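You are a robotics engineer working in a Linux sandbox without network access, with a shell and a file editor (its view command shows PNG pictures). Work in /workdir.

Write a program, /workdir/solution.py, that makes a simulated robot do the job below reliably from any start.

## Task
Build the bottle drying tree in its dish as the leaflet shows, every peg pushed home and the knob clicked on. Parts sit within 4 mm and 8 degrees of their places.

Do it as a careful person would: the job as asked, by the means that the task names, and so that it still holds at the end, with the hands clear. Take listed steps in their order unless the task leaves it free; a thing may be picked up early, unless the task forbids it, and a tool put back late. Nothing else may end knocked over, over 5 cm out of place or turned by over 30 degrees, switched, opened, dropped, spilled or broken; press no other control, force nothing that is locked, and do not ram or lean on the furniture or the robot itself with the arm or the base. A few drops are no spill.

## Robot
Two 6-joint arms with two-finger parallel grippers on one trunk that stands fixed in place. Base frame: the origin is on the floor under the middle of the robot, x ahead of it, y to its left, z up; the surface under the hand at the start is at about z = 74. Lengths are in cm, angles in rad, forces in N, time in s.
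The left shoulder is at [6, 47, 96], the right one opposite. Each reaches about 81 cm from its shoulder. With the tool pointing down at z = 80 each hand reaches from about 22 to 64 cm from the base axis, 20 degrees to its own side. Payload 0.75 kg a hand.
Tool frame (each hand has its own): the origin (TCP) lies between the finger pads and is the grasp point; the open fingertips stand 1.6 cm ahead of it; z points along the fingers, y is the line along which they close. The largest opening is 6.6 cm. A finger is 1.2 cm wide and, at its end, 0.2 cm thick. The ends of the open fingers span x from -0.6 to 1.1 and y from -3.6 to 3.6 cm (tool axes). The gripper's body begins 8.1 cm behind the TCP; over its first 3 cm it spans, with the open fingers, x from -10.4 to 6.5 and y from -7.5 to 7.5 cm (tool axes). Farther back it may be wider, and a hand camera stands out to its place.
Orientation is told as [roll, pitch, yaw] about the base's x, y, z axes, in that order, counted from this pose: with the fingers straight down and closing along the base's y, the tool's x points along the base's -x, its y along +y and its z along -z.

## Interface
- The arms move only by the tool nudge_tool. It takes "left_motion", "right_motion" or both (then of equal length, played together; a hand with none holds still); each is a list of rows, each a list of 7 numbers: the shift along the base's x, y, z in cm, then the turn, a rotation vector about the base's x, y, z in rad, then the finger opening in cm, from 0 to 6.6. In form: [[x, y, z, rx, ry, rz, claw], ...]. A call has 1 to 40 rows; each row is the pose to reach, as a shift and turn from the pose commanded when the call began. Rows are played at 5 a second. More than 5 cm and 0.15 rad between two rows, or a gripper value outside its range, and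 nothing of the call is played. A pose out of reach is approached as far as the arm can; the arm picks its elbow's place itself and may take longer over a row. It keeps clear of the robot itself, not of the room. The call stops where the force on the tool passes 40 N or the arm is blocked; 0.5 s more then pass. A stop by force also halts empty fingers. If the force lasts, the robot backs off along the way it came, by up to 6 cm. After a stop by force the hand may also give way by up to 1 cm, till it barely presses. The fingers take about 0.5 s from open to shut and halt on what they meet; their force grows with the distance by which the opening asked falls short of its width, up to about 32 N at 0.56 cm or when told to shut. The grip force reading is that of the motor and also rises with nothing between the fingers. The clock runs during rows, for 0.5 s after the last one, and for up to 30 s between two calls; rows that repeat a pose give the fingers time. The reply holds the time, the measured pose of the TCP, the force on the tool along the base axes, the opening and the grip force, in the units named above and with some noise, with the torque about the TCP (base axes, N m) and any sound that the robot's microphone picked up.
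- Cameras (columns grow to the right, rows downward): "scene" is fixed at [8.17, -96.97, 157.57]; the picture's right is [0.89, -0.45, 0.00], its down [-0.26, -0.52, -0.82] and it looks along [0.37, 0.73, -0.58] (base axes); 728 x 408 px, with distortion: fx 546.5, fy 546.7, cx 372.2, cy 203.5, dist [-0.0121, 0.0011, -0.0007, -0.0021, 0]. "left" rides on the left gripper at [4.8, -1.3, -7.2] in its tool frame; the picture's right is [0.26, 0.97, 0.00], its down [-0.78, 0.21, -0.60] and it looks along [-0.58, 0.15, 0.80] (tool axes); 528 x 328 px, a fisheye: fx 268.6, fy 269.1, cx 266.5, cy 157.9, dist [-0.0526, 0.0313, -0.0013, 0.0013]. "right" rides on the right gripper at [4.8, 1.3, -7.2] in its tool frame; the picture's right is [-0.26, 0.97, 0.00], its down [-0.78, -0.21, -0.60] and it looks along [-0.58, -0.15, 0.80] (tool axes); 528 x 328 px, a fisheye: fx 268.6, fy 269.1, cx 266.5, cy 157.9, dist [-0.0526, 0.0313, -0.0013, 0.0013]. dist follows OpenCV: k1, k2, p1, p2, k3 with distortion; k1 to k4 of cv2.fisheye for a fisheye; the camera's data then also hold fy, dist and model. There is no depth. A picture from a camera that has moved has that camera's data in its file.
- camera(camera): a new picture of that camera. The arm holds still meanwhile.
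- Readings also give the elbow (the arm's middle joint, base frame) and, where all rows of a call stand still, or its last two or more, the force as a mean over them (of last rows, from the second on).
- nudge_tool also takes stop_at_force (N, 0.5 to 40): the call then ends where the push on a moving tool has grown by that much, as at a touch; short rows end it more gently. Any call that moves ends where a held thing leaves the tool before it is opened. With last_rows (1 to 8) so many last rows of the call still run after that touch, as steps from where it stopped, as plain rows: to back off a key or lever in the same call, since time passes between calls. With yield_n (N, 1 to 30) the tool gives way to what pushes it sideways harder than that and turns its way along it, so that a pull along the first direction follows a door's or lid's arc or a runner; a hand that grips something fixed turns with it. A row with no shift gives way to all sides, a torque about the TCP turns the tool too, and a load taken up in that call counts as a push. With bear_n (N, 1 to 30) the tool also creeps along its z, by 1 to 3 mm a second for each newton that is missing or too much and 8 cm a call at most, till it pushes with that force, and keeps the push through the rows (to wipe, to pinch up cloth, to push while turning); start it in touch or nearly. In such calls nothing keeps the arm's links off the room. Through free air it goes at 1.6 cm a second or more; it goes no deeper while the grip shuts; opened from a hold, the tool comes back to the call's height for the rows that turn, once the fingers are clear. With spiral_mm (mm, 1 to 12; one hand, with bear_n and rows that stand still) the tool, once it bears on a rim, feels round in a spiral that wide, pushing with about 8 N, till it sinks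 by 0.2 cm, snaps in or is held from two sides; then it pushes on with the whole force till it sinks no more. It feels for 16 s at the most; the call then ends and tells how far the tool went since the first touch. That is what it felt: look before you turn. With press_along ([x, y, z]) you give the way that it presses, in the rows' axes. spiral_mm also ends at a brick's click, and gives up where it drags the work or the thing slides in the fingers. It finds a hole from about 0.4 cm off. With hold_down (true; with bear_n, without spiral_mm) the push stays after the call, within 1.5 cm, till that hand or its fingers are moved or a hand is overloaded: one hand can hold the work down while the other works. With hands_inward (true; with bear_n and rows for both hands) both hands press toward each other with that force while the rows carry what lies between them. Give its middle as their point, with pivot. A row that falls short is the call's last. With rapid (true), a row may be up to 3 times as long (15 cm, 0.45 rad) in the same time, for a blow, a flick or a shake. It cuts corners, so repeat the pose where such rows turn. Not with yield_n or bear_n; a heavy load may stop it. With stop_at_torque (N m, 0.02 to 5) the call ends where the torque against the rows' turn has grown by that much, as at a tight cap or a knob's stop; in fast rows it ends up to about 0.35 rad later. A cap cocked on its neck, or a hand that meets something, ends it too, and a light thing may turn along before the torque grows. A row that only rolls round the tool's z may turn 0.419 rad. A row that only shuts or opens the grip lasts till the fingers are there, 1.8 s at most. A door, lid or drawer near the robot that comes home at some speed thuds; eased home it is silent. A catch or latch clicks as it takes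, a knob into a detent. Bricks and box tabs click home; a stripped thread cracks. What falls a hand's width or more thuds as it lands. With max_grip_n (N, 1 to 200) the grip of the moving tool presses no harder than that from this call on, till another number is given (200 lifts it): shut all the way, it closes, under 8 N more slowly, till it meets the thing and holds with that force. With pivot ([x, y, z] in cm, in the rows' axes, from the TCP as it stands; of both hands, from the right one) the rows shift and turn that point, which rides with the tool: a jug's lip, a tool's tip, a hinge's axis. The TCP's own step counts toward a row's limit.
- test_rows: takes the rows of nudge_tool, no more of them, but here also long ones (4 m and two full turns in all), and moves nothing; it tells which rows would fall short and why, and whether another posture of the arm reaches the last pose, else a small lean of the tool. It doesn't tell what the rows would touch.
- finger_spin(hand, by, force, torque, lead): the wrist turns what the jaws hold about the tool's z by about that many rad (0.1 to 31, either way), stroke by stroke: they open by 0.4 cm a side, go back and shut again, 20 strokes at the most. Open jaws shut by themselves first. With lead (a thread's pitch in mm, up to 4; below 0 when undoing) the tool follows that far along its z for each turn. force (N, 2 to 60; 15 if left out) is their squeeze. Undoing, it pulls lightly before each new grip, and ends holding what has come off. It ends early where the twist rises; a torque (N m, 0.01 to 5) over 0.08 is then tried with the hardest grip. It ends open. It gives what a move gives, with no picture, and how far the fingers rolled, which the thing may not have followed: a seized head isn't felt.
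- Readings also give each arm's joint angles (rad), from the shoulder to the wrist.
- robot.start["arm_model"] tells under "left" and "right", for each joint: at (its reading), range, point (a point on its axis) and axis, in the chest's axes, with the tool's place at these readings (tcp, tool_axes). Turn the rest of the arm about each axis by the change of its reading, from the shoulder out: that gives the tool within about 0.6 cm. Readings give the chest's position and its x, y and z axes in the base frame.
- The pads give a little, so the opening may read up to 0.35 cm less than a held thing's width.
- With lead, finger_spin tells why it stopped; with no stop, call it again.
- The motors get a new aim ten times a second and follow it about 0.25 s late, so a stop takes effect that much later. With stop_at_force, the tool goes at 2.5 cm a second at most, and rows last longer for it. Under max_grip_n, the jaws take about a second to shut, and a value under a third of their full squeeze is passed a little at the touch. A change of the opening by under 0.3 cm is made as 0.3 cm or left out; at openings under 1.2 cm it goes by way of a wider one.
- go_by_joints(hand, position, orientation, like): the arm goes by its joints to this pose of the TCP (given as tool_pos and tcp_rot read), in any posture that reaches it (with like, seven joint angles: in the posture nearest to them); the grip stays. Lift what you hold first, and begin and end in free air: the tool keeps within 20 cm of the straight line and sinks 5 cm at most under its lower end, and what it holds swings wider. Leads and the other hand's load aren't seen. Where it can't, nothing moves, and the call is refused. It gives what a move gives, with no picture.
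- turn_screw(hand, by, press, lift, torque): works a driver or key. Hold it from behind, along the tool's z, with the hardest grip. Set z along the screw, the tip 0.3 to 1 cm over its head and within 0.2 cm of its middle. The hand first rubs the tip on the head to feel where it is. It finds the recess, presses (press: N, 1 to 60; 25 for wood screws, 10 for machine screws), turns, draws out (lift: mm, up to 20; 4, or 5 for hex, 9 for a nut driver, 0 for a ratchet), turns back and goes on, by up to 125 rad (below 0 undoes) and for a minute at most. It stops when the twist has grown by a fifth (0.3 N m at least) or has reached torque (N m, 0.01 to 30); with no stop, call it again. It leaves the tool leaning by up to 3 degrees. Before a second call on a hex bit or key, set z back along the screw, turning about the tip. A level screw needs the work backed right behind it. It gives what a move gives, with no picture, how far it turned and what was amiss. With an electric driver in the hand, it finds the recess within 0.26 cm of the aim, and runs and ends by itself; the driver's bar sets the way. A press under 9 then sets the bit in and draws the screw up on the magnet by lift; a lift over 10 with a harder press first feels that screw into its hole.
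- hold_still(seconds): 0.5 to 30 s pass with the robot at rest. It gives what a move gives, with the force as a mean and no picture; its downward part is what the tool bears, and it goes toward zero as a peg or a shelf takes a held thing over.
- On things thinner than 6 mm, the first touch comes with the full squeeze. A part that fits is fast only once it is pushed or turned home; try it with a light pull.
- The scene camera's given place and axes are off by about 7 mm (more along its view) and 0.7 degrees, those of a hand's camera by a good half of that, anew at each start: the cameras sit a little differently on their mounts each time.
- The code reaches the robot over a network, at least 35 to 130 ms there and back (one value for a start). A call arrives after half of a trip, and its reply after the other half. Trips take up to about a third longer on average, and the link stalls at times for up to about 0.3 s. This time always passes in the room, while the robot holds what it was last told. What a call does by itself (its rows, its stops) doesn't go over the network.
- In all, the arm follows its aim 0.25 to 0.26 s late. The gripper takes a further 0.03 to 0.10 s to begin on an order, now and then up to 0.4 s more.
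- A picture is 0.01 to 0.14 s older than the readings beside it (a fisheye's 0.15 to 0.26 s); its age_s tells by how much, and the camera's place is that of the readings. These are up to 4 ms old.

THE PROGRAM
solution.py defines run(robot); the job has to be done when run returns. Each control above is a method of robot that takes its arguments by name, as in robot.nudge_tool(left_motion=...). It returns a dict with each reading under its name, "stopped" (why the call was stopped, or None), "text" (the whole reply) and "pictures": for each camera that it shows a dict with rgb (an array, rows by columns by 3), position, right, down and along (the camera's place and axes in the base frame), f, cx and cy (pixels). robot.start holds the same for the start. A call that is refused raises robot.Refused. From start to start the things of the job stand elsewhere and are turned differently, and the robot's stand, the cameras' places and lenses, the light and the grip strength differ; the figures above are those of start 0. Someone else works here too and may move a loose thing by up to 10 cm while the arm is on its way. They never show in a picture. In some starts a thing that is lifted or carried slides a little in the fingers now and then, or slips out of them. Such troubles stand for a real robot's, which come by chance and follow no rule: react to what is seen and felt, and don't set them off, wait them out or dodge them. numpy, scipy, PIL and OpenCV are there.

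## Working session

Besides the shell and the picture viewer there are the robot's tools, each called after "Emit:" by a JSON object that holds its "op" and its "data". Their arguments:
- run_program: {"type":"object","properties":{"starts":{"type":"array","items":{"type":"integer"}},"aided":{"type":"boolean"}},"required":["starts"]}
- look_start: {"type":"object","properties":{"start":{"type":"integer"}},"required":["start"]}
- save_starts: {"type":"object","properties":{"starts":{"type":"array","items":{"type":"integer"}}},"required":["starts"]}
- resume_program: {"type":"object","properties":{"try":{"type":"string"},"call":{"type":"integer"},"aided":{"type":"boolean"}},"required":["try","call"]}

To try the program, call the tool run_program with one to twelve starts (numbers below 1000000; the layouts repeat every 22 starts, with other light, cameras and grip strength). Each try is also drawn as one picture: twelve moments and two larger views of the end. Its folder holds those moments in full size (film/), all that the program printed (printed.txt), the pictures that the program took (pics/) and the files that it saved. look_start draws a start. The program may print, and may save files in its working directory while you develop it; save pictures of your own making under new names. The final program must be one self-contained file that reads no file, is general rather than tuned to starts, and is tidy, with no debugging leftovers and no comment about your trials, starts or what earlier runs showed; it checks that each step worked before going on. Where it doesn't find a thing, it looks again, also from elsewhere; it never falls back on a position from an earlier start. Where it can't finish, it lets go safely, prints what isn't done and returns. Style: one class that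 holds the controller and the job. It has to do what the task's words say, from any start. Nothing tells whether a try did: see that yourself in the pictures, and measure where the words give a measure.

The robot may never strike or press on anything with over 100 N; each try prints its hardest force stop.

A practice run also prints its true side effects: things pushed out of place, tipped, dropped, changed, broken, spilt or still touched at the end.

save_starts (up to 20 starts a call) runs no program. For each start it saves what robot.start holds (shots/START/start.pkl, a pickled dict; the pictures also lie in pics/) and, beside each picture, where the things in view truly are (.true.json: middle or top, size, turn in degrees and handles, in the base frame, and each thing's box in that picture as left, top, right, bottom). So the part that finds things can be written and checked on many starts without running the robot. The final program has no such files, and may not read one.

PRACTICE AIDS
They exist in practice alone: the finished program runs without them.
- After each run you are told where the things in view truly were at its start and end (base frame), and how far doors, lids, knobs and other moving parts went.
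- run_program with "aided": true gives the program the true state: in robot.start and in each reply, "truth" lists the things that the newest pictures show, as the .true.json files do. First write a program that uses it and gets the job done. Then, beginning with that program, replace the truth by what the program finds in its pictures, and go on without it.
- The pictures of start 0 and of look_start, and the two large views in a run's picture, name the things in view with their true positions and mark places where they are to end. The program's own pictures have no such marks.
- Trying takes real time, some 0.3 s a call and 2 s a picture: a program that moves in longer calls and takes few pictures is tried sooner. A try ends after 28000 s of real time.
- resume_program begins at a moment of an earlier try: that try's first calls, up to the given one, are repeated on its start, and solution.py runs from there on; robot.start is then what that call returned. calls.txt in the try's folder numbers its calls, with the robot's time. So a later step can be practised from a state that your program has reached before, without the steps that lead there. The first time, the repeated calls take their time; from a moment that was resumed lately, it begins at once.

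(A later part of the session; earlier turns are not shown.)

```bash
cd /workdir; cat src/20_eyes.py
```

```text
    # ---------------------------------------------------------------- pictures

    @staticmethod
    def given_camera(picture):
        u, _, v = np.linalg.svd(np.column_stack([picture["right"], picture["down"], picture["along"]]))
        return pose(u @ v, picture["position"])

    @staticmethod
    def true_mount(arm):
        return nudged(arm.mount, arm.errors[12:18])

    def camera(self, view):
        return self.true_tool(view.arm, view.q) @ self.true_mount(view.arm)

    @staticmethod
    def pixels(view, points):
        """Where points in the camera's frame show in the fisheye picture."""
        lens, k = view.lens, view.lens["dist"]
        radius = np.hypot(points[..., 0], points[..., 1]) + 1e-9
        angle = np.arctan2(radius, points[..., 2])
        square = np.minimum(angle, 1.4) ** 2
        scale = angle * (1 + square * (k[0] + square * (k[1] + square * (k[2] + square * k[3])))) / radius
        return points[..., :2] * scale[..., None] * [lens["f"], lens["fy"]] + [lens["cx"], lens["cy"]]

    @staticmethod
    def sample(image, places):
        places = np.asarray(places, np.float32)
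        return cv2.remap(image, places, None, cv2.INTER_LINEAR, borderMode=cv2.BORDER_CONSTANT)

    def look(self, arm):
        picture = self.robot.camera(camera=arm.name)["pictures"][arm.name]
        return self.new_view(arm, picture, self.width(arm))

    def new_view(self, arm, picture, width):
        """A picture with its edge and colour maps."""
        q = self.solve(arm, self.given_camera(picture) @ inverse(arm.mount))
        if arm.seen_at is not None:
            keep = np.exp(-0.05 - abs(q - arm.seen_at) / 0.15)
            slots = np.arange(arm.slot + 6, arm.slot + 12)
            arm.errors[6:12] *= keep
            self.doubt[slots] *= keep[:, None]
            self.doubt[:, slots] *= keep
            self.doubt[slots, slots] += (1 - keep ** 2) * WOBBLE ** 2
        arm.seen_at = q
        image = cv2.GaussianBlur(picture["rgb"].astype(np.float32), (0, 0), 0.6)
        logs = np.log(image + 12)
        gx, gy = (cv2.Sobel(logs, -1, *order, scale=1 / 8) for order in ((1, 0), (0, 1)))
        xx, xy, yy = (gx * gx).sum(2), (gx * gy).sum(2), (gy * gy).sum(2)
        slant = cv2.GaussianBlur(np.dstack([xx - yy, 2 * xy]) / (xx + yy + 0.006)[..., None], (0, 0), 0.8)
        red, green, blue = np.moveaxis(logs, 2, 0)
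        colour = {"red": np.clip((red - 2 * green + blue - 0.15) / 0.25, 0, 1),
                  "teal": np.clip((green - red - 0.05) / 0.2, 0, 1), "pale": blue,
                  "cream": np.clip((green - red + 0.3) / 0.1, 0, 1) * np.clip((image[..., 1] - 55) / 35, 0, 1)}
        light = cv2.GaussianBlur((picture["rgb"].astype(np.float32) / 255) ** GAMMA, (0, 0), 0.6)
        view = Record(arm=arm, q=q, lens=picture, width=width, image=image, light=light, slant=slant, colour=colour)
        view.clear = self.clear_of_fingers(view)
        return view

    @staticmethod
    def finger_lines(width):
        """Points on the three straight sides of each finger's outline, and their tangents."""
        points, tangents = [], []
        for side in (-1, 1):
            y = width / 2
            for a, b, count in (([-1.98, y + 0.485, -3.38], [-0.2, y, 1.62], 20),
                                ([-0.2, y, 1.62], [0.78, y, 1.62], 10),
                                ([0.78, y + 0.19, 1.62], [1.375, y + 1.505, -1.38], 20)):
                a, b = np.multiply(a, [1, side, 1]), np.multiply(b, [1, side, 1])
                points.append(a + np.linspace(0.1, 0.9, count)[:, None] * (b - a))
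                tangents.append(np.tile(side * unit(b - a), (count, 1)))
        return np.vstack(points), np.vstack(tangents)

    def clear_of_fingers(self, view, sides=(-1, 1)):
        clear = np.zeros(view.image.shape[:2], np.uint8)
        clear[3:-3, 3:-3] = 1
        tip = [(-0.2, 0, 1.62), (0.78, 0, 1.62), (0.78, 0.19, 1.62)]
        root = [(-1.98, 0.48, -3.4), (1.8, 0.48, -3.4), (1.65, 2.1, -2.7)]
        heel = [(-3.2, 0.8, -7), (2.2, 0.6, -7), (1.7, 3.6, -3), (-1.7, 4.2, -3.2), (2.2, 4.6, -5), (-2, 4.6, -7)]
        share = np.linspace(0, 1, 5)[:, None, None, None]
        for side in sides:
            for corners in (tip + root, root + heel):
                corners = (np.array(corners) + [0, view.width / 2, 0]) * [1, side, 1]
                points = (corners[:, None] * share + corners[None] * (1 - share)).reshape(-1, 3)
                outline = self.pixels(view, carry(inverse(self.true_mount(view.arm)), points))
                cv2.fillConvexPoly(clear, cv2.convexHull(np.round(outline).astype(np.int32)), 0)
        return cv2.erode(clear, np.ones((7, 7), np.uint8)).astype(np.float32)

    def normals(self, view, points, tangents):
        places = self.pixels(view, points)
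        along = self.pixels(view, points + 0.02 * tangents) - places
        length = np.linalg.norm(along, axis=1) + 1e-9
        return places, np.c_[-along[:, 1], along[:, 0]] / length[:, None], length / 0.02

    def nearest_edges(self, view, places, normals, reach):
        """For each place, the offset along its normal of the likeliest edge, and that edge's strength."""
        offsets = np.arange(-reach - 1, reach + 1.01, 0.5)
        lines = places[:, None] + normals[:, None] * offsets[:, None]
        along = np.c_[-normals[:, 1], normals[:, 0]][:, None]
        profile = sum(self.sample(view.light, lines + k * along) for k in (-1, 0, 1)) / 3
        profile *= 255 / GAMMA * (profile.mean(1, keepdims=True) + 0.002) ** (1 / GAMMA - 1)
        slope = np.linalg.norm(profile[:, 2:] - profile[:, :-2], axis=2)
        middle, offsets = slope[:, 1:-1], offsets[2:-2]
        merit = np.sqrt(middle) * (middle >= slope[:, 2:]) * (middle > slope[:, :-2]) * np.exp(-(offsets / reach) ** 2)
        best, rows = merit.argmax(1), np.arange(len(places))
        a, b, c = (slope[rows, best + k] for k in range(3))
        return offsets[best] + 0.25 * (a - c) / np.minimum(a - 2 * b + c, -1e-6), b * (merit.max(1) > 0)

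    def align(self, view, outline, frame, spread, reaches, guess=np.zeros(6)):
        """Fits a model's edges to the picture.

        outline(frame) gives the visible edge points and tangents in the model's own frame, frame is the
        model's expected pose in the camera's frame and spread the covariance of that. Returns the twist
        that fits, its information, and the share of points that lie on an edge.
        """
        twist, prior = np.array(guess, float), np.linalg.inv(spread)
        for reach in reaches:
            trial = nudged(frame, twist)
            points, tangents = outline(trial)
            if len(points) < 12:
                return None
            places, normals, _ = self.normals(view, carry(trial, points), tangents @ trial[:3, :3].T)
            offsets, strength = self.nearest_edges(view, places, normals, reach)
            targets = places + normals * offsets[:, None]
            for _ in range(3):
                trial = nudged(frame, twist)
                seen = carry(trial, points)
                places = self.pixels(view, seen)
                misses = ((targets - places) * normals).sum(1)
                slope = np.stack([((self.pixels(view, seen + 1e-3 * e) - places) * normals).sum(1) * 1e3
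                                  for e in np.eye(3)], 1)
                slope = np.c_[np.cross(seen - trial[:3, 3], slope), slope]
                weights = np.clip((strength - 3) / 12, 0, 1) / (1 + (3 * misses / reach) ** 2) / (0.4 * reach) ** 2
                information = slope.T @ (slope * weights[:, None])
                evidence = slope.T @ (weights * misses) + information @ twist
                twist = np.linalg.solve(information + prior, evidence)
        return Record(twist=twist, information=information, evidence=evidence, points=points, count=len(points),
                      share=np.mean((abs(misses) < 1.0) & (strength > 5)), surprise=twist @ prior @ twist)

    def absorb(self, slope, fit, noise):
        """Kalman update of the arms' errors and the parts' poses from one fit."""
        linked = self.doubt @ slope.T
        gain = linked @ np.linalg.inv(np.eye(6) + fit.information @ (slope @ linked + noise))
        change = gain @ fit.evidence
        self.doubt -= gain @ fit.information @ linked.T
        self.doubt = (self.doubt + self.doubt.T) / 2
        for arm in self.arms.values():
            arm.errors += change[arm.slot:arm.slot + 21]
        for part in self.parts:
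            part.frame = nudged(part.frame, change[part.slot:part.slot + 6])

    def find_fingers(self, view):
        """Learns from the outline of the open fingers how the camera sits on the hand; two views have to agree."""
        arm = view.arm
        points, tangents = self.finger_lines(view.width)
        frame = inverse(self.true_mount(arm))
        seen = carry(frame, points)
        _, normals, _ = self.normals(view, seen, tangents @ frame[:3, :3].T)
        axis = np.arange(-1.3, 1.31, 0.08)
        shifts = np.stack(np.meshgrid(axis, axis, axis[::2]), -1).reshape(-1, 3)
        places = self.pixels(view, seen + shifts[:, None])
        grey = np.log(view.image.sum(2) + 30)
        contrast = np.clip(self.sample(grey, places - 2.5 * normals) - self.sample(grey, places + 2.5 * normals),
                           -1.2, 1.2).sum(1)
        slope = np.zeros((6, len(self.doubt)))
        slope[:, arm.slot + 12:arm.slot + 18] = -both(frame[:3, :3]) @ lever(-self.true_mount(arm)[:3, 3])
        noise = np.diag(np.repeat([0.002, 0.03], 3) ** 2)
        fit = self.align(view, lambda _: (points, tangents), frame, slope @ self.doubt @ slope.T + noise,
                         (5, 4, 3, 2, 2), np.r_[0, 0, 0, shifts[contrast.argmax()]])
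        if fit.share < 0.88:
            return False
        arm.pads_seen.append(carry(nudged(frame, fit.twist), PAD))
        if not any(np.linalg.norm(pad - arm.pads_seen[-1]) < 0.12 for pad in arm.pads_seen[:-1]):
            return False
        self.absorb(slope, fit, noise)
        view.clear = self.clear_of_fingers(view)
        return True

    # ---------------------------------------------------------------- parts

    def detach(self, part, doubt):
        """Drops all that ties a part's pose to earlier pictures."""
        own = slice(part.slot, part.slot + 6)
        self.doubt[own] = 0
        self.doubt[:, own] = 0
        self.doubt[own, own] = doubt

    def forget(self, part, shift=3.0, yaw=1.0):
        """Knows no more of a part than that it rests near its pose, on the board or beside it."""
        lean, height = {"peg": (0.02, 0.03), "dish": (0.003, 0.03)}.get(part.kind, (0.003, 0.6))
        if tilt_of(part.frame) > 0.1:
            lean, height = 0.12, 0.6
        self.detach(part, np.diag(np.square([lean, lean, 0.001, 0, 0, height])))
        self.loosen(part, shift, yaw)

    def loosen(self, part, shift, yaw):
        """Allows for a loose part having been moved; what is built on the dish goes along with it."""
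        own, share = part.slot + np.arange(2, 5), 1 if part.keyed else 0.2 * (tilt_of(part.frame) > 0.1)
        self.doubt[own, own] += np.square([share * yaw, shift, shift])
        if part is self.dish:
            for member in self.built:
                self.attach(member, member.parent, raised(member.seat, member.proud), PLAY[member.kind])

    def attach(self, part, parent, seat, play):
        """Ties a part's pose to that of another, but for some play about and along its own axes."""
        part.frame = parent.frame @ seat
        link, axes = lever(part.frame[:3, 3] - parent.frame[:3, 3]), both(part.frame[:3, :3])
        own, theirs = slice(part.slot, part.slot + 6), slice(parent.slot, parent.slot + 6)
        self.doubt[own] = link @ self.doubt[theirs]
        self.doubt[:, own] = self.doubt[:, theirs] @ link.T
        self.doubt[own, own] += axes @ np.diag(np.square(play)) @ axes.T

    @staticmethod
    def solids(part):
        return SHAPES[part.kind][:None if part.keyed else 1] + SHAPES["holder"] * part.rack

    def outliner(self, view, part, solids=None):
        """The function that gives the visible edges of a part's solids for a pose in the camera's frame."""
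        to_camera, other = inverse(self.camera(view)), self.other(view.arm)
        blockers = [(blocker, to_camera @ self.place_of(blocker))
                    for blocker in self.those(None, "loose", "held", "built") if blocker is not part]
        balls = placed(to_camera, self.arm_balls(other, self.joints(other), self.width(other)))

        def outline(frame):
            eye = inverse(frame)[:3, 3]
            step = np.clip(np.linalg.norm(eye - UP * BOUNDS[part.kind][0]) / 100, 0.1, 0.3)
            points, tangents = map(np.vstack, zip(*(edges(solid, eye, step) for solid in solids or self.solids(part))))
            seen = carry(frame, points)
            ranges = np.linalg.norm(seen, axis=1)[:, None]
            rays = seen / ranges
            places, _, stretch = self.normals(view, seen, tangents @ frame[:3, :3].T)
            shown = (self.sample(view.clear, places[None])[0] > 0.99) & (stretch * ranges[:, 0] > 60)
            shown &= ~shadowed(seen, balls)
            for blocker, place in [(part, frame)] + blockers:
                height, radius = BOUNDS[blocker.kind]
                middle = carry(place, UP * height)
                near = np.flatnonzero(shown & (np.linalg.norm(np.cross(rays, middle), axis=1) < radius))
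                if len(near):
                    lengths = np.minimum(ranges[near], np.linalg.norm(middle) + radius) - SIGHT_STEPS
                    sight = carry(inverse(place), rays[near, None] * lengths[..., None])
                    for solid in self.solids(blocker):
                        shown[near] &= ~contains(solid, sight).any(1)
            return points[shown], tangents[shown]

        return outline

    def sweep(self, view, outline, frame, spread, turns, scope=np.inf):
        """The twist, out of these turns with shifts across the picture, that fits best, and its merit."""
        distance = np.linalg.norm(frame[:3, 3])
        across = np.linalg.svd(frame[None, :3, 3])[2][1:]
        flat = across @ spread[3:, 3:] @ across.T + np.eye(2) * (distance / 270) ** 2
        limit = min(3.2 * np.sqrt(np.linalg.eigvalsh(flat)[1]), distance / 5, scope)
        axis = np.arange(0, limit, max(distance / 200, limit / 22))
        grid = np.stack(np.meshgrid(*[np.r_[-axis[:0:-1], axis]] * 2), -1).reshape(-1, 2)
        surprise = (grid @ np.linalg.inv(flat) * grid).sum(1)
        shifts, surprise = grid[surprise < 12] @ across, surprise[surprise < 12]
        slant, best = view.slant * view.clear[..., None], (np.zeros(6), -np.inf)
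        for twist in turns:
            trial = nudged(frame, twist)
            points, tangents = outline(trial)
            if len(points) < 12:
                continue
            seen = carry(trial, points)
            places, normals, _ = self.normals(view, seen, tangents @ trial[:3, :3].T)
            middle = seen.mean(0)
            moved = places + (self.pixels(view, middle + shifts) - self.pixels(view, middle))[:, None]
            wanted = np.c_[normals[:, 0] ** 2 - normals[:, 1] ** 2, 2 * normals[:, 0] * normals[:, 1]]
            merit = (self.sample(slant, moved) * wanted).sum(2).mean(1) - 0.004 * surprise
            if merit.max() > best[1]:
                best = (twist + np.r_[0, 0, 0, shifts[merit.argmax()]], merit.max())
        return best

    def sway(self, arm, q, point):
        """The matrix that tells how a point fixed to an arm's camera turns and shifts with the arm's errors."""
        tool = self.true_tool(arm, q)
        joints, eye = self.jacobian(arm, q + arm.errors[:6], point), (tool @ self.true_mount(arm))[:3, 3]
        slope = np.zeros((6, len(self.doubt)))
        slope[:, arm.slot:arm.slot + 21] = np.hstack([joints, joints, lever(point - eye) @ both(tool[:3, :3]),
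                                                      np.eye(6)[:, 3:]])
        return slope

    def creamy(self, view, frame, points):
        """Whether a part's colour is cream between those of its edges that are above its foot."""
        core = self.pixels(view, carry(frame, points[points[:, 2] > 1.6] * [0.5, 0.5, 0.9]))
        return len(core) > 0 and self.sample(view.colour["cream"], core[None]).mean() > 0.6

    def fit_part(self, view, part, scope=np.inf):
        """Fits a part that stands, or that the other hand holds, near where it is expected.

        None if too little of it would show.
        """
        camera, place, other = self.camera(view), self.place_of(part), self.other(view.arm)
        frame, outline = inverse(camera) @ place, self.outliner(view, part)
        if len(outline(frame)[0]) < 30:
            return None
        noise = np.diag(np.repeat([0.004, 0.001 * np.linalg.norm(frame[:3, 3])], 3) ** 2)
        ranging = (0.02 / BOUNDS[part.kind][1] + 0.015 * (part.kind == "peg")) * frame[:3, 3]
        noise[3:, 3:] += np.outer(ranging, ranging)
        slope = -self.sway(view.arm, view.q, place[:3, 3])
        if part.state == "held":
            slope += self.sway(other, self.joints(other), place[:3, 3])
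            noise += np.diag(np.repeat([0.03, 0.05], 3) ** 2)
        else:
            slope[:, part.slot:part.slot + 6] = np.eye(6)
        slope = both(camera[:3, :3].T) @ slope
        if part.kind != "hub" and (part is not self.dish or self.built):
            slope[:3] -= np.outer(frame[:3, 2], frame[:3, 2] @ slope[:3])
        spread = slope @ self.doubt @ slope.T + noise
        axis = frame[:3, 2] if part.kind == "hub" else np.linalg.eigh(spread[:3, :3])[1][:, -1]
        spins = fan(np.sqrt(axis @ spread[:3, :3] @ axis) * (part.kind == "hub" or part.state != "built"), 0.11)
        swing = np.r_[axis, np.cross(axis, -frame[:3, 2] * BOUNDS[part.kind][0])]
        guess, _ = self.sweep(view, outline, frame, spread, np.outer(spins, swing), scope)
        fit = self.align(view, outline, frame, spread, (5, 3.5, 2.5, 2, 2), guess)
        if fit:
            fit.slope, fit.noise = slope, noise
            if COLOUR[part.kind] == "pale" and (part.state == "built" or place[2, 3] < BOARD + 10):
                fit.share *= self.creamy(view, nudged(frame, fit.twist), fit.points)
            fit.share -= 0.1 * (len(spins) > 5 and part.state == "built")
        return fit

    def track(self, view, part):
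        """Updates a part's pose, and the arm's calibration, from a picture. False if it doesn't show."""
        fit = self.fit_part(view, part)
        if not fit or fit.count < 30:
            return False
        if fit.share < (CONVINCING if part.state == "glimpsed" else 0.55) or fit.surprise > 40:
            part.misses += fit.count > 60 and fit.share < 0.45
            return False
        self.absorb(fit.slope, fit, fit.noise)
        part.misses = 0
        return True

    def bulge(self, view, frame, height):
        """How clearly a collar stands out from a peg, in a frame as the camera sees it, near a height along it."""
        across = unit(np.cross(frame[:3, 2], frame[:3, 3])) * np.linspace(0.6, 0.95, 6)[:, None]
        axis = carry(frame, np.outer(height + np.linspace(-1.1, 1.1, 23), UP))[:, None]
        flanks = [self.pixels(view, axis + side * across) for side in (1, -1)]
        shades = [self.sample(view.colour["pale"], flank).mean(1)
                  for flank in flanks if self.sample(view.clear, flank).all()]
        if not shades:
            return np.nan
        return np.mean([shade[6:-6] - np.maximum(shade[:-12], shade[12:]) for shade in shades], 0).max()

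    def sort_ends(self, view, peg):
        """Gathers on which half of a lying peg its collar shows, and turns it end for end if that is the far one."""
        fit = self.fit_part(view, peg)
        if not fit or fit.share < 0.5:
            return
        frame = nudged(inverse(self.camera(view)) @ peg.frame, fit.twist)
        near, far = (self.bulge(view, frame, height) for height in (PEG_COLLAR + 0.15, PEG_LENGTH - PEG_COLLAR - 0.15))
        peg.collar = 0.8 * peg.collar + np.nan_to_num(near - far) * 20 / np.linalg.norm(frame[:3, 3])
        if peg.collar < -0.05:
            peg.frame, peg.collar = swing_about(raised(peg.frame, PEG_LENGTH / 2), np.pi) @ peg.frame, -peg.collar
            self.forget(peg, 0.5, 0.3)

    def track_load(self, view):
        """Fits the held part; between the pads it can only shift along them and turn about their normal."""
        load, to_camera = view.arm.load, inverse(self.true_mount(view.arm))
        slope = lever(load.taken[:3, 3] - carry(to_camera, PAD)) @ both(to_camera[:3, :3])
        if load.part.kind == "peg":
            view = Record(**{**vars(view), "clear": self.clear_of_fingers(view, [np.sign(view.arm.mount[1, 3])])})
        outline = self.outliner(view, load.part)
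        for slack in (0.1, 0.35, 0.9):
            spread = slope @ np.diag(np.square([0.015, slack / 5, 0.03, slack, 0.08, slack])) @ slope.T
            guess, _ = self.sweep(view, outline, load.taken, spread, np.outer(fan(slack / 5, 0.07), slope[:, 1]))
            fit = self.align(view, outline, load.taken, spread, (6, 4, 3, 2, 2), guess)
            if fit and fit.share > 0.6 and fit.surprise < 16:
                load.frame = nudged(load.taken, fit.twist)
                if slack > 0.1:
                    load.taken = load.frame
                return True
        return False

    def key_spin(self, view, frame, outline):
        """By how much a square, in a frame as the camera sees it, is spun about its axis; None if it doesn't show."""
        turns = np.outer(np.arange(-QUARTER / 2, QUARTER / 2, 0.03), np.r_[frame[:3, 2], 0, 0, 0])
        twist, merit = self.sweep(view, outline, frame, np.eye(6) * 0.03 ** 2, turns)
        return twist[:3] @ frame[:3, 2] if merit > 0.1 else None

    def likeliest_rest(self, view, part, place):
        """The pose near a place in which a fallen part's edges fit the picture best."""
        camera, outline = self.camera(view), self.outliner(view, part)
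        for scope in (4.5, 1.5):
            frames = [shifted(rest, place) for rest in rests(part.kind)]
            fits = [self.sweep(view, outline, inverse(camera) @ frame, 9 * np.eye(6), np.zeros((1, 6)), scope)
                    for frame in frames]
            frame, (twist, _) = max(zip(frames, fits), key=lambda entry: entry[1][1])
            shift, ray = camera[:3, :3] @ twist[3:], frame[:3, 3] - camera[:3, 3]
            shift -= (ray + shift) * shift[2] / (ray + shift)[2]
            place = place + shift
        return shifted(frame, shift)

    def spot(self, view, kind, looks):
        """Places on the board, best first, where the colours suggest a part of this kind."""
        (levels, gap), colour, camera = looks[kind], COLOUR[kind], self.camera(view)
        cell = 0.3 if colour == "pale" else 0.6
        ground = np.dstack(np.meshgrid(np.arange(19, 72, cell), np.arange(-42, 42, cell) + camera[1, 3], [BOARD]))
        away = (ground - camera[:3, 3]) * [1, 1, 0]
        away /= np.linalg.norm(away, axis=2, keepdims=True) + 1e-9
        aside = np.cross(UP, away)
        layers = np.dstack([view.colour[colour], view.clear])

        def at(height, radius, angle):
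            points = ground + UP * height + radius * (np.cos(angle) * aside + np.sin(angle) * away)
            return np.moveaxis(self.sample(layers, self.pixels(view, carry(inverse(camera), points))), 2, 0)

        merit, shown, count = 0, 0, 0
        for height, radius in levels:
            for angle in np.arange(0, 6.2, np.pi if len(levels) > 3 else np.pi / 4):
                inside, inside_clear = at(height, radius, angle)
                outside, outside_clear = at(height, levels[0][1] + gap, angle)
                weight = inside_clear * outside_clear
                merit, shown, count = merit + weight * np.clip(inside - outside, -1, 0.8), shown + weight, count + 1
        merit = (merit / np.maximum(shown, 0.7 * count)).astype(np.float32)
        size = 2 * int(2.0 / cell) + 1
        merit = cv2.GaussianBlur(merit, (0, 0), 0.8)
        peaks = (merit == cv2.dilate(merit, np.ones((size, size), np.uint8))) & (merit > 0.33)
        return ground[peaks][np.argsort(-merit[peaks])]
```

```bash
cd /workdir; cat src/25_survey.py
```

```text
    # ---------------------------------------------------------------- finding the parts

    def watch(self, arm):
        """Takes a picture and updates all that it shows; the view's "found" lists the parts that it confirms.

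        A peg alone says little about the tree's pose, so the tree's pegs are fitted only after one of its hubs.
        """
        view = self.look(arm)
        if not arm.knows_fingers and view.width > 5:
            arm.knows_fingers = self.find_fingers(view)
        view.found = [arm.load.part] if arm.load and self.track_load(view) else []
        eye = self.camera(view)[:3, 3]
        near = [(np.linalg.norm(part.frame[:3, 3] - eye), part)
                for part in self.those(None, "glimpsed", "loose", "built")]
        twigs = self.those("peg", "built")
        for distance, part in sorted(near, key=lambda entry: (entry[1] in twigs, entry[0] / BOUNDS[entry[1].kind][1])):
            if part.kind == "holder" or distance > 30 + 2 * FOOTPRINT[part.kind]:
                continue
            if part in twigs and not any(found in self.built for found in view.found if found.state != "held"):
                continue
            if part.kind == "peg" and tilt_of(part.frame) > LYING and part.frame[2, 3] < BOARD + 3:
                self.sort_ends(view, part)
            if self.track(view, part):
                view.found.append(part)
                if part.state == "glimpsed" and np.linalg.norm(eye - part.seen_from) > 4:
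                    part.state, part.sought, part.astray = "loose", False, tilt_of(part.frame) > 0.1
                if part.state != "built" and not self.plausible(part.kind, middle_of(part.kind, part.frame), part):
                    part.state = "missing"
            elif part.misses >= 2 and part.state != "built":
                part.state = "missing"
            elif part.misses >= 2 and part.kind == "hub":
                part.misses = 0
                self.loosen(self.dish, 0.3, 0.3)
        other = self.other(arm)
        if other.load and other.load.part.kind != "peg" and other.way_out is not None:
            self.track(view, other.load.part)
        self.discover(view)
        return view

    def leaflet_foot(self):
        """The leaflet stands behind the pegs' holders and the dish."""
        holders = sorted(part.frame[0, 3] for part in self.those(None, "loose") if part.rack or part.kind == "holder")
        return max([50.0, self.dish.frame[0, 3] + FOOTPRINT["dish"]] + [x + 8.5 for x in holders[-2:-1]])

    def plausible(self, kind, place, skip=None):
        """Whether a part could be at a place: near the dish, not in another of its kind, nor in the leaflet."""
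        twin = any(np.linalg.norm((middle_of(kind, part.frame) - place)[:2]) < FOOTPRINT[kind]
                   for part in self.those(kind, "glimpsed", "loose") if part is not skip)
        ahead, aside, _ = place - self.dish.frame[:3, 3]
        near = ahead < 22 and abs(aside) < 55
        return kind == "dish" or near and not twin and (kind == "peg" or place[0] < self.leaflet_foot() - 1)

    def vacant(self, kind, place, margin, skip=None):
        return all(np.linalg.norm(part.frame[:2, 3] - place[:2]) > FOOTPRINT[kind] + FOOTPRINT[part.kind] + margin
                   for part in self.those(None, "glimpsed", "loose")
                   if part is not skip and (kind, part.kind) != ("peg", "holder"))

    def discover(self, view):
        """Looks for missing parts in a picture, and for those that are astray also lying down."""
        eye = self.camera(view)[:3, 3]
        for kind in COLOUR if view.arm.calibrated else ["dish"]:
            for place in self.spot(view, kind, STANDING)[:10] if self.those(kind, "missing") else ():
                missing = self.those(kind, "missing")
                if missing and self.vacant(kind, place, -1.0) and self.plausible(kind, place):
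                    part = min(missing, key=lambda part: np.linalg.norm(part.frame[:3, 3] - place))
                    self.try_place(view, part, pose(about_z(heading(part.frame)), place))
            for part in [part for part in self.those(kind, "missing") if part.astray and kind in FALLEN][:1]:
                places = self.spot(view, kind, FALLEN)
                hidden = shadowed(1.03 * (places + UP - eye), self.obstacles() - [*eye, -0.3])
                part.rack = False
                for place in [place for place in places[~hidden]
                              if np.linalg.norm(place - eye) < 36 and place[0] < self.leaflet_foot()][:3]:
                    if part.state == "missing" and self.plausible(kind, place):
                        self.try_place(view, part, self.likeliest_rest(view, part, place))

    def try_place(self, view, part, frame):
        """Takes a missing part as glimpsed if its edges show near a pose."""
        before, part.frame, camera = part.frame, frame, self.camera(view)
        part.keyed = part.kind == "hub" or part is self.dish and bool(self.built)
        self.forget(part)
        fit = self.fit_part(view, part, 1.2 + FOOTPRINT[part.kind] / 4)
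        if fit and fit.count >= 30 and fit.share > CONVINCING and fit.surprise < 20:
            place = middle_of(part.kind, camera @ nudged(inverse(camera) @ frame, fit.twist))
            if self.plausible(part.kind, place) if tilt_of(frame) > LYING else self.vacant(part.kind, place, -0.5):
                self.absorb(fit.slope, fit, fit.noise * 16)
                self.loosen(part, 0.1, 1.0)
                part.state, part.misses, part.collar, part.seen_from = "glimpsed", 0, 0.0, camera[:3, 3]
                return
        part.frame = before
        self.loosen(part, 0, 0)

    def inspect(self, arm, target, swing=0.0, lean=0.3, distance=14.0, avoid=()):
        """Goes and looks at a place, keeping clear of some more balls. None if the arm cannot get to a vantage."""
        tool = self.vantage(arm, np.asarray(target, float), swing * arm.sign, lean, distance, avoid)
        if tool is None:
            return None
        if not arm.load:
            arm.opening = OPEN
        try:
            self.travel(arm, tool)
        except Trouble:
            return None
        return self.watch(arm)

    def expect(self, arms, parts):
        """Looks from where the arms are and makes sure that one of these parts is in its place."""
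        root = self.dish if parts[0] in self.built else parts[0]
        for _ in range(2):
            if [part for arm in arms for part in self.watch(arm).found if part in parts]:
                return
            self.loosen(root, 0.8, 0.3)
        root.state = "missing"
        raise Trouble(f"the {parts[0].kind} is not where it was")

    def calibrate(self, arm):
        """Learns an arm's errors by looking at the dish from several sides."""
        self.travel(self.other(arm), self.parking(self.other(arm)))
        sightings = 0
        for k, (swing, lean, distance) in enumerate(CIRCUIT * 3):
            target = DISH_GUESSES[k % len(DISH_GUESSES)] if self.dish.state == "missing" else self.dish.frame[:2, 3]
            view = self.inspect(arm, [*target, BOARD + 2], swing, lean, distance)
            sightings += bool(view and self.dish in view.found)
            arm.calibrated = sightings >= 2
            if sightings >= 3 and arm.knows_fingers:
                return
        raise Trouble("the dish is not to be seen")

    def nearest_arm(self, place):
        return min(self.arms.values(), key=lambda arm: np.linalg.norm((place - arm.shoulder)[:2]) + 15 * bool(arm.load))

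    def confirm(self, part):
        """Has a closer look at a part that was glimpsed."""
        for swing in (0.0, 0.5, -0.4):
            target = carry(part.frame, 3 * UP)
            if part.state == "glimpsed":
                self.inspect(self.nearest_arm(target), target, swing)
        if part.state == "glimpsed":
            part.state = "missing"

    def search(self):
        """Looks over the board, first where missing parts were last; what is still missing then counts as astray."""
        spots = [np.array([x, y, BOARD + 3]) for x, y in BOARD_SPOTS]
        last = [part.frame[:3, 3] for part in self.unfound() if part.seen_from is not None]
        spots = sorted(spots, key=lambda spot: cdist([spot], last).min()) if last else spots
        spots = [place + 3 * UP for place in last[:2]] + spots
        for part in self.unfound():
            part.sought = True
        for k in range(3 * len(spots)):
            if self.those(None, "glimpsed"):
                self.confirm(self.those(None, "glimpsed")[0])
            elif self.unfound() and spots:
                target = spots.pop(0)
                self.inspect(self.nearest_arm(target), target, (0, 0.5, -0.4)[k % 3], 0.3, 19)
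        for part in self.unfound():
            part.sought, part.astray = part.astray, True

    def wake(self):
        """Learns what the first pictures tell of the hands, and takes over the arms."""
        for arm in self.arms.values():
            view = self.new_view(arm, self.robot.start["pictures"][arm.name], self.width(arm))
            arm.knows_fingers = self.find_fingers(view)
            self.take_aim(arm)

    def key_dish(self):
        """Finds which way the dish's post faces; two views have to agree."""
        dish, earlier = self.dish, []
        for swing in (0.0, 0.6, -0.5, 0.3, -0.9, 0.9):
            view = self.inspect(self.nearest_arm(dish.frame[:3, 3]), dish.frame[:3, 3] + 3 * UP, swing, 0.1, 8)
            if not view or dish not in view.found:
                continue
            post = self.outliner(view, dish, SHAPES["dish"][1:])
            spin = self.key_spin(view, inverse(self.camera(view)) @ dish.frame, post)
            if spin is None:
                continue
            if any(abs(wrapped(spin - other, QUARTER)) < 0.1 for other in earlier):
                dish.frame, dish.keyed = spun(dish.frame, spin), True
                self.loosen(dish, 0, 0.06)
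                self.track(view, dish)
                return
            earlier.append(spin)
        raise Trouble("the dish's post is not to be made out")

    def exposure(self, place):
        """The cost of holding a part up at a place; it is least over the bare board to either side of the dish."""
        ahead, aside, height = place - self.dish.frame[:3, 3]
        return 0.1 * np.hypot(ahead + 6, abs(aside) - 17) + 0.02 * height

    def showings(self, arm):
        """Pairs of poses, best first, in which one hand shows the cup's underside to the other's camera."""
        other, obstacles, found = self.other(arm), self.obstacles(), []
        for place, yaw, lean in product(SHOW_PLACES, (1.0, 1.4), (1.2, 1.5)):
            rotation = hand_turn(yaw * arm.sign, lean)
            tool = pose(rotation, place - rotation @ self.in_hand(arm)[:3, 3])
            cost = self.effort(arm, [tool], 0, obstacles, 4.5) + self.exposure(place)
            if cost == np.inf:
                continue
            shown = np.vstack([obstacles, self.arm_balls(arm, self.joints_for(arm, tool), 1, True)])
            for its_yaw, its_lean in product((1.2, 1.6), (0.9, 1.2, 1.5)):
                rotation = hand_turn(its_yaw * other.sign, its_lean)
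                eye = pose(rotation, place - rotation @ [-4, 0, 5])
                slant = np.arccos((eye @ other.mount)[:3, 2] @ (tool @ self.in_hand(arm))[:3, 2])
                found.append((cost + self.effort(other, [eye], OPEN, shown, 1.5) + 4 * slant ** 2, tool, eye))
        return [entry[1:] for entry in sorted(found, key=lambda entry: entry[0]) if entry[0] < np.inf]

    def key_cup(self, arm):
        """Finds which way the square hole under the held cup faces; two views have to agree."""
        other, cup, earlier = self.other(arm), arm.load.part, []
        other.opening = OPEN
        for tool, eye in self.showings(arm)[:5]:
            self.travel(arm, tool)
            self.watch(arm)
            arm.way_out = tool
            self.travel(other, eye)
            view = self.look(other)
            frame, outline = inverse(self.camera(view)) @ self.place_of(cup), self.outliner(view, cup)
            spread = np.diag(np.repeat([0.03, 0.6], 3) ** 2)
            guess, _ = self.sweep(view, outline, frame, spread, np.zeros((1, 6)))
            fit = self.align(view, outline, frame, spread, (5, 3.5, 2.5, 2, 2), guess)
            spin = self.key_spin(view, nudged(frame, fit.twist), hole_edges) if fit and fit.share > 0.4 else None
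            if spin is None:
                continue
            agreeing = [angle for angle in earlier if abs(wrapped(spin - angle, QUARTER)) < 0.15]
            if agreeing:
                spin -= wrapped(spin - agreeing[0], QUARTER) / 2
                arm.load.frame, arm.load.taken = spun(arm.load.frame, spin), spun(arm.load.taken, spin)
                cup.keyed = True
                self.travel(other, self.parking(other))
                return
            earlier.append(spin)
        raise Trouble("the hole under the cup is not to be made out")
```

```bash
cd /workdir; cat src/30_hands.py
```

```text
    # ---------------------------------------------------------------- handling
    # A task is a record of an arm, a part and the hold on it, and of the part's parent and its seat on that.

    def lose(self, arm):
        """Notes that the held part is gone; unless it sits on the tree, it is somewhere under the hand."""
        part, arm.load = arm.load.part, None
        part.state = "built" if part in self.built else "missing"
        if part.state == "missing":
            part.frame, part.sought, part.astray = pose(place=[*self.tool(arm)[:2, 3], BOARD]), False, True

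    def withdraw(self):
        """Brings the hands back into free air, the way they came."""
        arms = [arm for arm in self.arms.values() if arm.way_out is not None]
        for arm in arms:
            if not arm.load and arm.opening == 0:
                self.grip([arm], KIT["peg"].opening)
        goals = [(arm, arm.way_out) for arm in arms]
        for arm in arms:
            arm.way_out = None
        if goals:
            self.slide(goals)

    def keep_in_sight(self, task):
        """Makes sure that a task's part is still much where the grip on it was planned."""
        before = task.part.frame
        self.expect([task.arm], [task.part])
        change = twist_between(before @ task.hold, task.part.frame @ task.hold)
        if np.linalg.norm(change[:3]) > 0.5 or np.linalg.norm(change[3:]) > 2.5:
            raise Trouble(f"the {task.part.kind} is not quite where it was")

    def take(self, tasks):
        """Grips each task's part, going by what the hand's camera sees on the way."""
        kit, arms = KIT[tasks[0].part.kind], [task.arm for task in tasks]

        def grasps(back):
            return [(task.arm, raised(task.part.frame @ task.hold, -back)) for task in tasks]

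        for k, task in enumerate(tasks):
            task.arm.opening = task.opening
            self.travel(*grasps(kit.retreat)[k])
            task.arm.way_out = self.tool(task.arm)
            self.keep_in_sight(task)
        if any(sideways(goal[:3, 3] - self.tool(arm)[:3, 3], goal[:3, 2]) > 0.6 for arm, goal in grasps(kit.retreat)):
            self.slide(grasps(kit.retreat))
        for arm, goal in grasps(kit.retreat):
            arm.way_out = goal
        self.slide(grasps(3.3))
        self.inch(grasps(2.6))
        for task in tasks:
            self.keep_in_sight(task)
        self.inch(grasps(1.9))
        self.inch(grasps(1.2))
        self.shake([(arm, goal, NO_PUSH) for arm, goal in grasps(0)])
        self.grip(arms, 0)
        if any(self.width(arm) > kit.width + 0.15 for arm in arms):
            self.shake([(arm, self.tool(arm), NO_PUSH) for arm in arms])
        for task in tasks:
            if abs(self.width(task.arm) - kit.width) < 0.35:
                self.note_load(task)
            else:
                self.grip([task.arm], task.opening)
                task.part.state = "built" if task.part in self.built else "missing"
        if not all(arm.load for arm in arms):
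            raise Trouble(f"the fingers did not get the {tasks[0].part.kind}")

    def note_load(self, task):
        """Notes where a gripped part lies in the hand; the pads have centred it between them."""
        arm, part, meant = task.arm, task.part, inverse(task.hold)
        miss = twist_between(meant, inverse(self.tool(arm)) @ part.frame)
        frame = inverse(self.true_mount(arm)) @ nudged(meant, miss * [0, 1, 0, 1, 0, 1])
        if part.state == "loose":
            arm.way_out = shifted(self.tool(arm), 3 * UP)
        if part.rack:
            holder = self.those("holder", "missing")[0]
            self.attach(holder, part, np.eye(4), np.zeros(6))
            holder.state = "loose"
        arm.load = Record(part=part, frame=frame, taken=frame)
        part.state, part.rack = "held", False

    def let_go(self, arms, state):
        for arm in arms:
            arm.way_out = raised(self.tool(arm), -KIT[arm.load.part.kind].retreat)
            opening, arm.load.part.state, arm.load = KIT[arm.load.part.kind].opening, state, None
        self.grip(arms, opening)
        self.withdraw()

    def put_down(self, arm, frame):
        """Puts the held part on the board."""
        part = arm.load.part

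        def goal(height):
            return shifted(frame, height * UP) @ inverse(self.in_hand(arm))

        self.travel(arm, goal(5))
        self.watch(arm)
        if not self.vacant(part.kind, frame[:3, 3], 0):
            raise Trouble("the place is taken")
        arm.way_out = goal(5)
        self.slide([(arm, goal(3.6))])
        for height in (3.0, 2.5, 2.0):
            self.inch([(arm, goal(height))])
        for height in (1.2, 0.5, -0.1):
            self.shake([(arm, goal(height), NO_PUSH)])
        if self.place_of(part)[2, 3] > frame[2, 3] + 0.7:
            raise Trouble(f"the {part.kind} does not go down")
        part.frame, part.keyed = frame, part.kind == "hub"
        self.forget(part, 0.3, 0.05)
        self.let_go([arm], "loose")

    def hand_over(self, arm, tool):
        """Offers the held peg in a pose and takes it with the other hand, to which it is a loose part meanwhile."""
        self.travel(arm, tool)
        self.watch(arm)
        task, load = self.plan_takeover(arm, self.tool(arm)), arm.load
        if task is None:
            raise Trouble("the other hand cannot get at the peg")
        peg, pivot = load.part, self.tool(arm)[:3, 1]
        peg.frame, peg.state, arm.load, arm.way_out = self.place_of(peg), "loose", None, self.tool(arm)
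        swing = np.r_[pivot, np.cross(pivot, peg.frame[:3, 3] - carry(self.tool(arm), PAD))]
        self.detach(peg, np.diag(np.repeat([0.04, 0.5], 3) ** 2) + 0.15 ** 2 * np.outer(swing, swing))
        try:
            self.take([task])
        finally:
            if not task.arm.load:
                peg.state, arm.load, arm.way_out = "held", load, None
        task.arm.way_out, arm.way_out = None, raised(self.tool(arm), -KIT["peg"].retreat)
        self.grip([arm], KIT["peg"].opening)

    def off_seat(self, task):
        """Where a task's part is, in the axes of its seat."""
        return (inverse(task.parent.frame @ task.seat) @ self.place_of(task.part))[:3, 3]

    def over_seat(self, task, height):
        """The tool's pose that has the held part at a height over its seat, as far aside as the task is feeling."""
        return task.parent.frame @ task.seat @ pose(place=[*task.aside, height]) @ inverse(self.in_hand(task.arm))

    def sight(self, task):
        self.expect(task.eyes, [task.parent] if task.part.kind == "peg" else self.built[::-1] + [self.dish])

    def post_lookout(self, task):
        """Has the other hand watch a task's seat from the side, if it can get there."""
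        arm, kit, seated = task.arm, KIT[task.part.kind], self.over_seat(task, 0)
        busy = [self.arm_balls(arm, self.joints_for(arm, tool), kit.opening, True) + [0, 0, 0, 1.5]
                for tool in (seated, raised(seated, -kit.retreat), self.over_seat(task, kit.way + 4))]
        if self.inspect(self.other(arm), carry(task.parent.frame @ task.seat, 2 * UP), 0.0, 0.7, 12, busy):
            task.eyes = [arm, self.other(arm)]

    def line_up(self, tasks):
        """Brings parts down to their seats in small steps, looking at both on the way."""
        way = KIT[tasks[0].part.kind].way

        def goals(gap):
            return [(task.arm, self.over_seat(task, way + gap)) for task in tasks]

        arriving = [task for task in tasks if task.arm.way_out is None]
        for task in arriving:
            self.travel(task.arm, self.over_seat(task, way + 4))
            task.arm.way_out = self.over_seat(task, way + 4)
            if task.part.kind != "peg":
                self.watch(task.arm)
                self.post_lookout(task)
            self.sight(task)
        if arriving:
            self.slide(goals(2.3))
            self.inch(goals(1.7))
        for _ in range(3):
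            before = goals(1.2)
            self.inch(before)
            for task in tasks:
                self.sight(task)
            if all(np.linalg.norm(old[:3, 3] - new[:3, 3]) < 0.4 for (_, old), (_, new) in zip(before, goals(1.2))):
                break
            self.slide(goals(1.8))
        self.inch(goals(0.75))
        self.inch(goals(0.35))
        self.shake([(arm, goal, NO_PUSH) for arm, goal in goals(-0.2)])

    def depth(self, task):
        """How far a task's part has gone onto its seat; not at all if it is beside it.

        A part that has once been well in is caught: if it seems to be aside later, the tree has given way.
        """
        x, y, height = self.off_seat(task)
        depth, aside = KIT[task.part.kind].way - height, np.hypot(x, y)
        task.caught |= depth > 1.2 and aside < 0.4
        return depth * (task.caught or aside < 0.8)

    def entered(self, task):
        return self.depth(task) > np.clip(np.hypot(*self.off_seat(task)[:2]), ENTERED, FIRM)

    def press(self, tasks, trial):
        """Pushes parts ever harder till they go no further. False if one has not entered under the trial push."""
        kind, self.clicked = tasks[0].part.kind, False
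        kit, pushes, stalls = KIT[kind], list(KIT[kind].pushes), 0
        while pushes:
            before = np.array([self.depth(task) for task in tasks])
            self.shake([(task.arm, self.over_seat(task, max(kit.way - depth - 0.45, -0.7)),
                         -pushes[0] * (task.parent.frame @ task.seat)[:3, 2]) for task, depth in zip(tasks, before)])
            depths = np.array([self.depth(task) for task in tasks])
            if not all(map(self.entered, tasks)) and (pushes[0] >= min(trial, pushes[-1]) or not depths.all()):
                return False
            gain = (np.minimum(depths, kit.way) - before).max()
            stalls = (stalls + 1) * (gain < 0.1)
            if kind == "knob" and (self.clicked or depths.min() > kit.way + 0.5):
                break
            if kind == "peg" and stalls >= 3 and depths.min() > kit.way - HOME:
                break
            if gain < 0.25:
                pushes.pop(0)
        return True

    def ease(self, tasks):
        """Ends the push on parts and looks where they are now."""
        self.relax([task.arm for task in tasks])
        self.loosen(self.dish, 0.1, 0.02)
        for task in tasks:
            for arm in task.eyes:
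                self.watch(arm)

    def assemble(self, tasks):
        """Puts parts on their seats at the same time; one that sits there already is gripped and pushed again."""
        outside = [task for task in tasks if task.part.state == "held"]
        sitting = [task for task in tasks if task not in outside]
        for task in tasks:
            task.part.parent, task.part.seat = task.parent, task.seat
        self.loosen(self.dish, 0.1, 0.02)
        try:
            for aside, trial in FEELERS:
                for task in outside:
                    task.aside = aside
                if outside:
                    self.line_up(outside)
                if sitting:
                    self.take(sitting)
                sitting, pressed = [], self.press(tasks, trial)
                outside = [task for task in tasks if not self.entered(task)]
                if pressed:
                    self.ease(tasks)
                    outside = [task for task in tasks if self.depth(task) < FIRM]
                else:
                    self.relax([task.arm for task in tasks])
                if not outside:
                    break
                self.slide([(task.arm, shifted(self.tool(task.arm), 1.7 * (task.parent.frame @ task.seat)[:3, 2]))
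                            for task in outside], 0.5)
                self.loosen(self.dish, 0.1, 0.02)
            else:
                tasks[0].part.keyed = tasks[0].part.kind == "hub"
                self.loosen(self.dish, 0.3, 0.3)
                raise Trouble(f"a {tasks[0].part.kind} does not go onto its seat")
        except Trouble:
            entered = [task for task in tasks if task.arm.load and self.entered(task)]
            if entered:
                self.ease(entered)
            raise
        finally:
            self.leave([task for task in tasks if task.arm.load and self.depth(task) > FIRM])

    def leave(self, tasks):
        """Lets go of parts on their seats and checks how they sit."""
        if not tasks:
            return
        for task in tasks:
            task.part.proud = max(self.off_seat(task)[2], 0)
            task.part.pressings += 1
            self.built += [task.part] * (task.part not in self.built)
        self.loosen(self.dish, 0.2, 0.03)
        self.let_go([task.arm for task in tasks], "built")
        self.check_seats([arm for task in tasks for arm in task.eyes], [task.part for task in tasks])

    def check_seats(self, arms, parts):
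        """Measures by how much built parts stand proud of their seats; only a view from the side shows that one does.

        One that doesn't show on its seat is missing.
        """
        target, doubtful, unseen = carry(parts[0].frame, 3 * UP), list(parts), list(parts)
        nearest = self.nearest_arm(target)
        for swing, arm in [(0.0, None), *product((0.0, 0.7, -0.7), (nearest, self.other(nearest)))]:
            for part in doubtful:
                self.attach(part, part.parent, raised(part.seat, part.proud),
                            np.add(PLAY[part.kind], [0.02, 0.02, 0, 0, 0, 0.4]))
            views = [self.inspect(arm, target, swing, 0.6, 10)] if arm else [self.watch(arm) for arm in arms]
            for view, part in product(filter(None, views), list(doubtful)):
                if part in view.found and part in doubtful:
                    proud = (inverse(part.parent.frame @ part.seat) @ part.frame)[2, 3]
                    sight = unit(carry(part.frame, 3 * UP) - self.camera(view)[:3, 3])
                    part.proud, unseen = proud * (proud > HOME), [other for other in unseen if other is not part]
                    if not part.proud or arm and sideways(sight, part.frame[:3, 2]) > 0.7:
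                        doubtful.remove(part)
            if not doubtful:
                return
            self.loosen(self.dish, 0.5, 0.1)
        for part in unseen:
            self.built.remove(part)
            part.state, part.sought, part.astray = "missing", False, True
        if unseen:
            raise Trouble(f"a {unseen[0].kind} did not stay on its seat")

    def turned(self):
        """By how much the dish has been turned since the first hub went on."""
        return wrapped(heading(self.dish.frame) - heading(self.site))

    def move_tree(self, task, legs):
        """Takes the tree along the board through lists of motions, gripping the top post and lifting its hub a hair.

        A grip with a lead twists the hubs through their play as it closes.
        """
        arm, hub = task.arm, task.part
        self.take([task])
        start = shifted(swing_about(hub.frame, -heading(legs[0][0])) @ self.tool(arm), 0.15 * UP)
        try:
            for motions in legs:
                self.through({arm.name: self.leading(arm, [motion @ start for motion in motions])})
            end = legs[-1][-1] @ start
            self.shake([(arm, shifted(end, (start[2, 3] - end[2, 3]) * UP), NO_PUSH)])
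        finally:
            motion = self.tool(arm) @ inverse(start)
            shift = (motion @ hub.frame - hub.frame)[:3, 3] * [1, 1, 0]
            self.dish.frame = shifted(spun(self.dish.frame, heading(motion)), shift)
            self.loosen(self.dish, 0.5, 0.2)
            if arm.load:
                self.let_go([arm], "built")
        self.expect([arm], [hub])

    def turn_tree(self, hub, angle):
        """Turns the tree as far towards an angle as one stroke goes, and takes back what the dish has strayed.

        The hand rises once the twist binds the posts in their holes, which takes weight off the dish. Dying swings
        at the end centre each hub in its play. The lag is by how many steps the tree tends to fall short.
        """
        tiers, step, before = len(self.those("hub", "built")), KEY_PLAY * np.sign(angle), self.turned()
        stray = (self.dish.frame - self.site)[:3, 3]
        back = -stray / max(np.linalg.norm(stray), 1) * (np.linalg.norm(stray) < 4) * [1, 1, 0]
        motions = [shifted(swing_about(self.dish.frame, k * step), back * min(k / 6, 1))
                   for k in range(round(angle / step + self.lag) + tiers + 1)]
        task = self.plan_stroke(hub, motions, tiers + 5, (0, tiers + 1))
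        if task is None:
            self.barred = np.sign(angle)
            raise Trouble("the tree cannot be turned that way")
        steps = task.count - 1 - tiers
        stroke = [shifted(motions[k], UP * np.interp(k - tiers, (0, 4, 20), RISE))
                  for k in range(task.lead, task.count)]
        stops = [max(steps + (tiers - k) * (-1) ** k, task.lead) for k in range(tiers + 1)]
        swings = [[motions[round(k)] for k in np.linspace(a, b, abs(b - a) + 1)] for a, b in zip(stops, stops[1:])]
        self.move_tree(task, [stroke] + swings)
        self.lag = np.clip((self.lag + steps - wrapped(self.turned() - before) / step) / 2, 0, 4)

    def draw_near(self, hub):
        """Slides the dish a little towards the robot if the arms would have to stretch too far."""
        shift = self.plan_shift()
        self.site = shifted(self.dish.frame, shift)
        motions = [pose(place=shift * share) for share in np.linspace(0, 1, 12)]
        task = self.plan_stroke(hub, motions, len(motions)) if shift.any() else None
        if task:
            self.move_tree(task, [motions])
```

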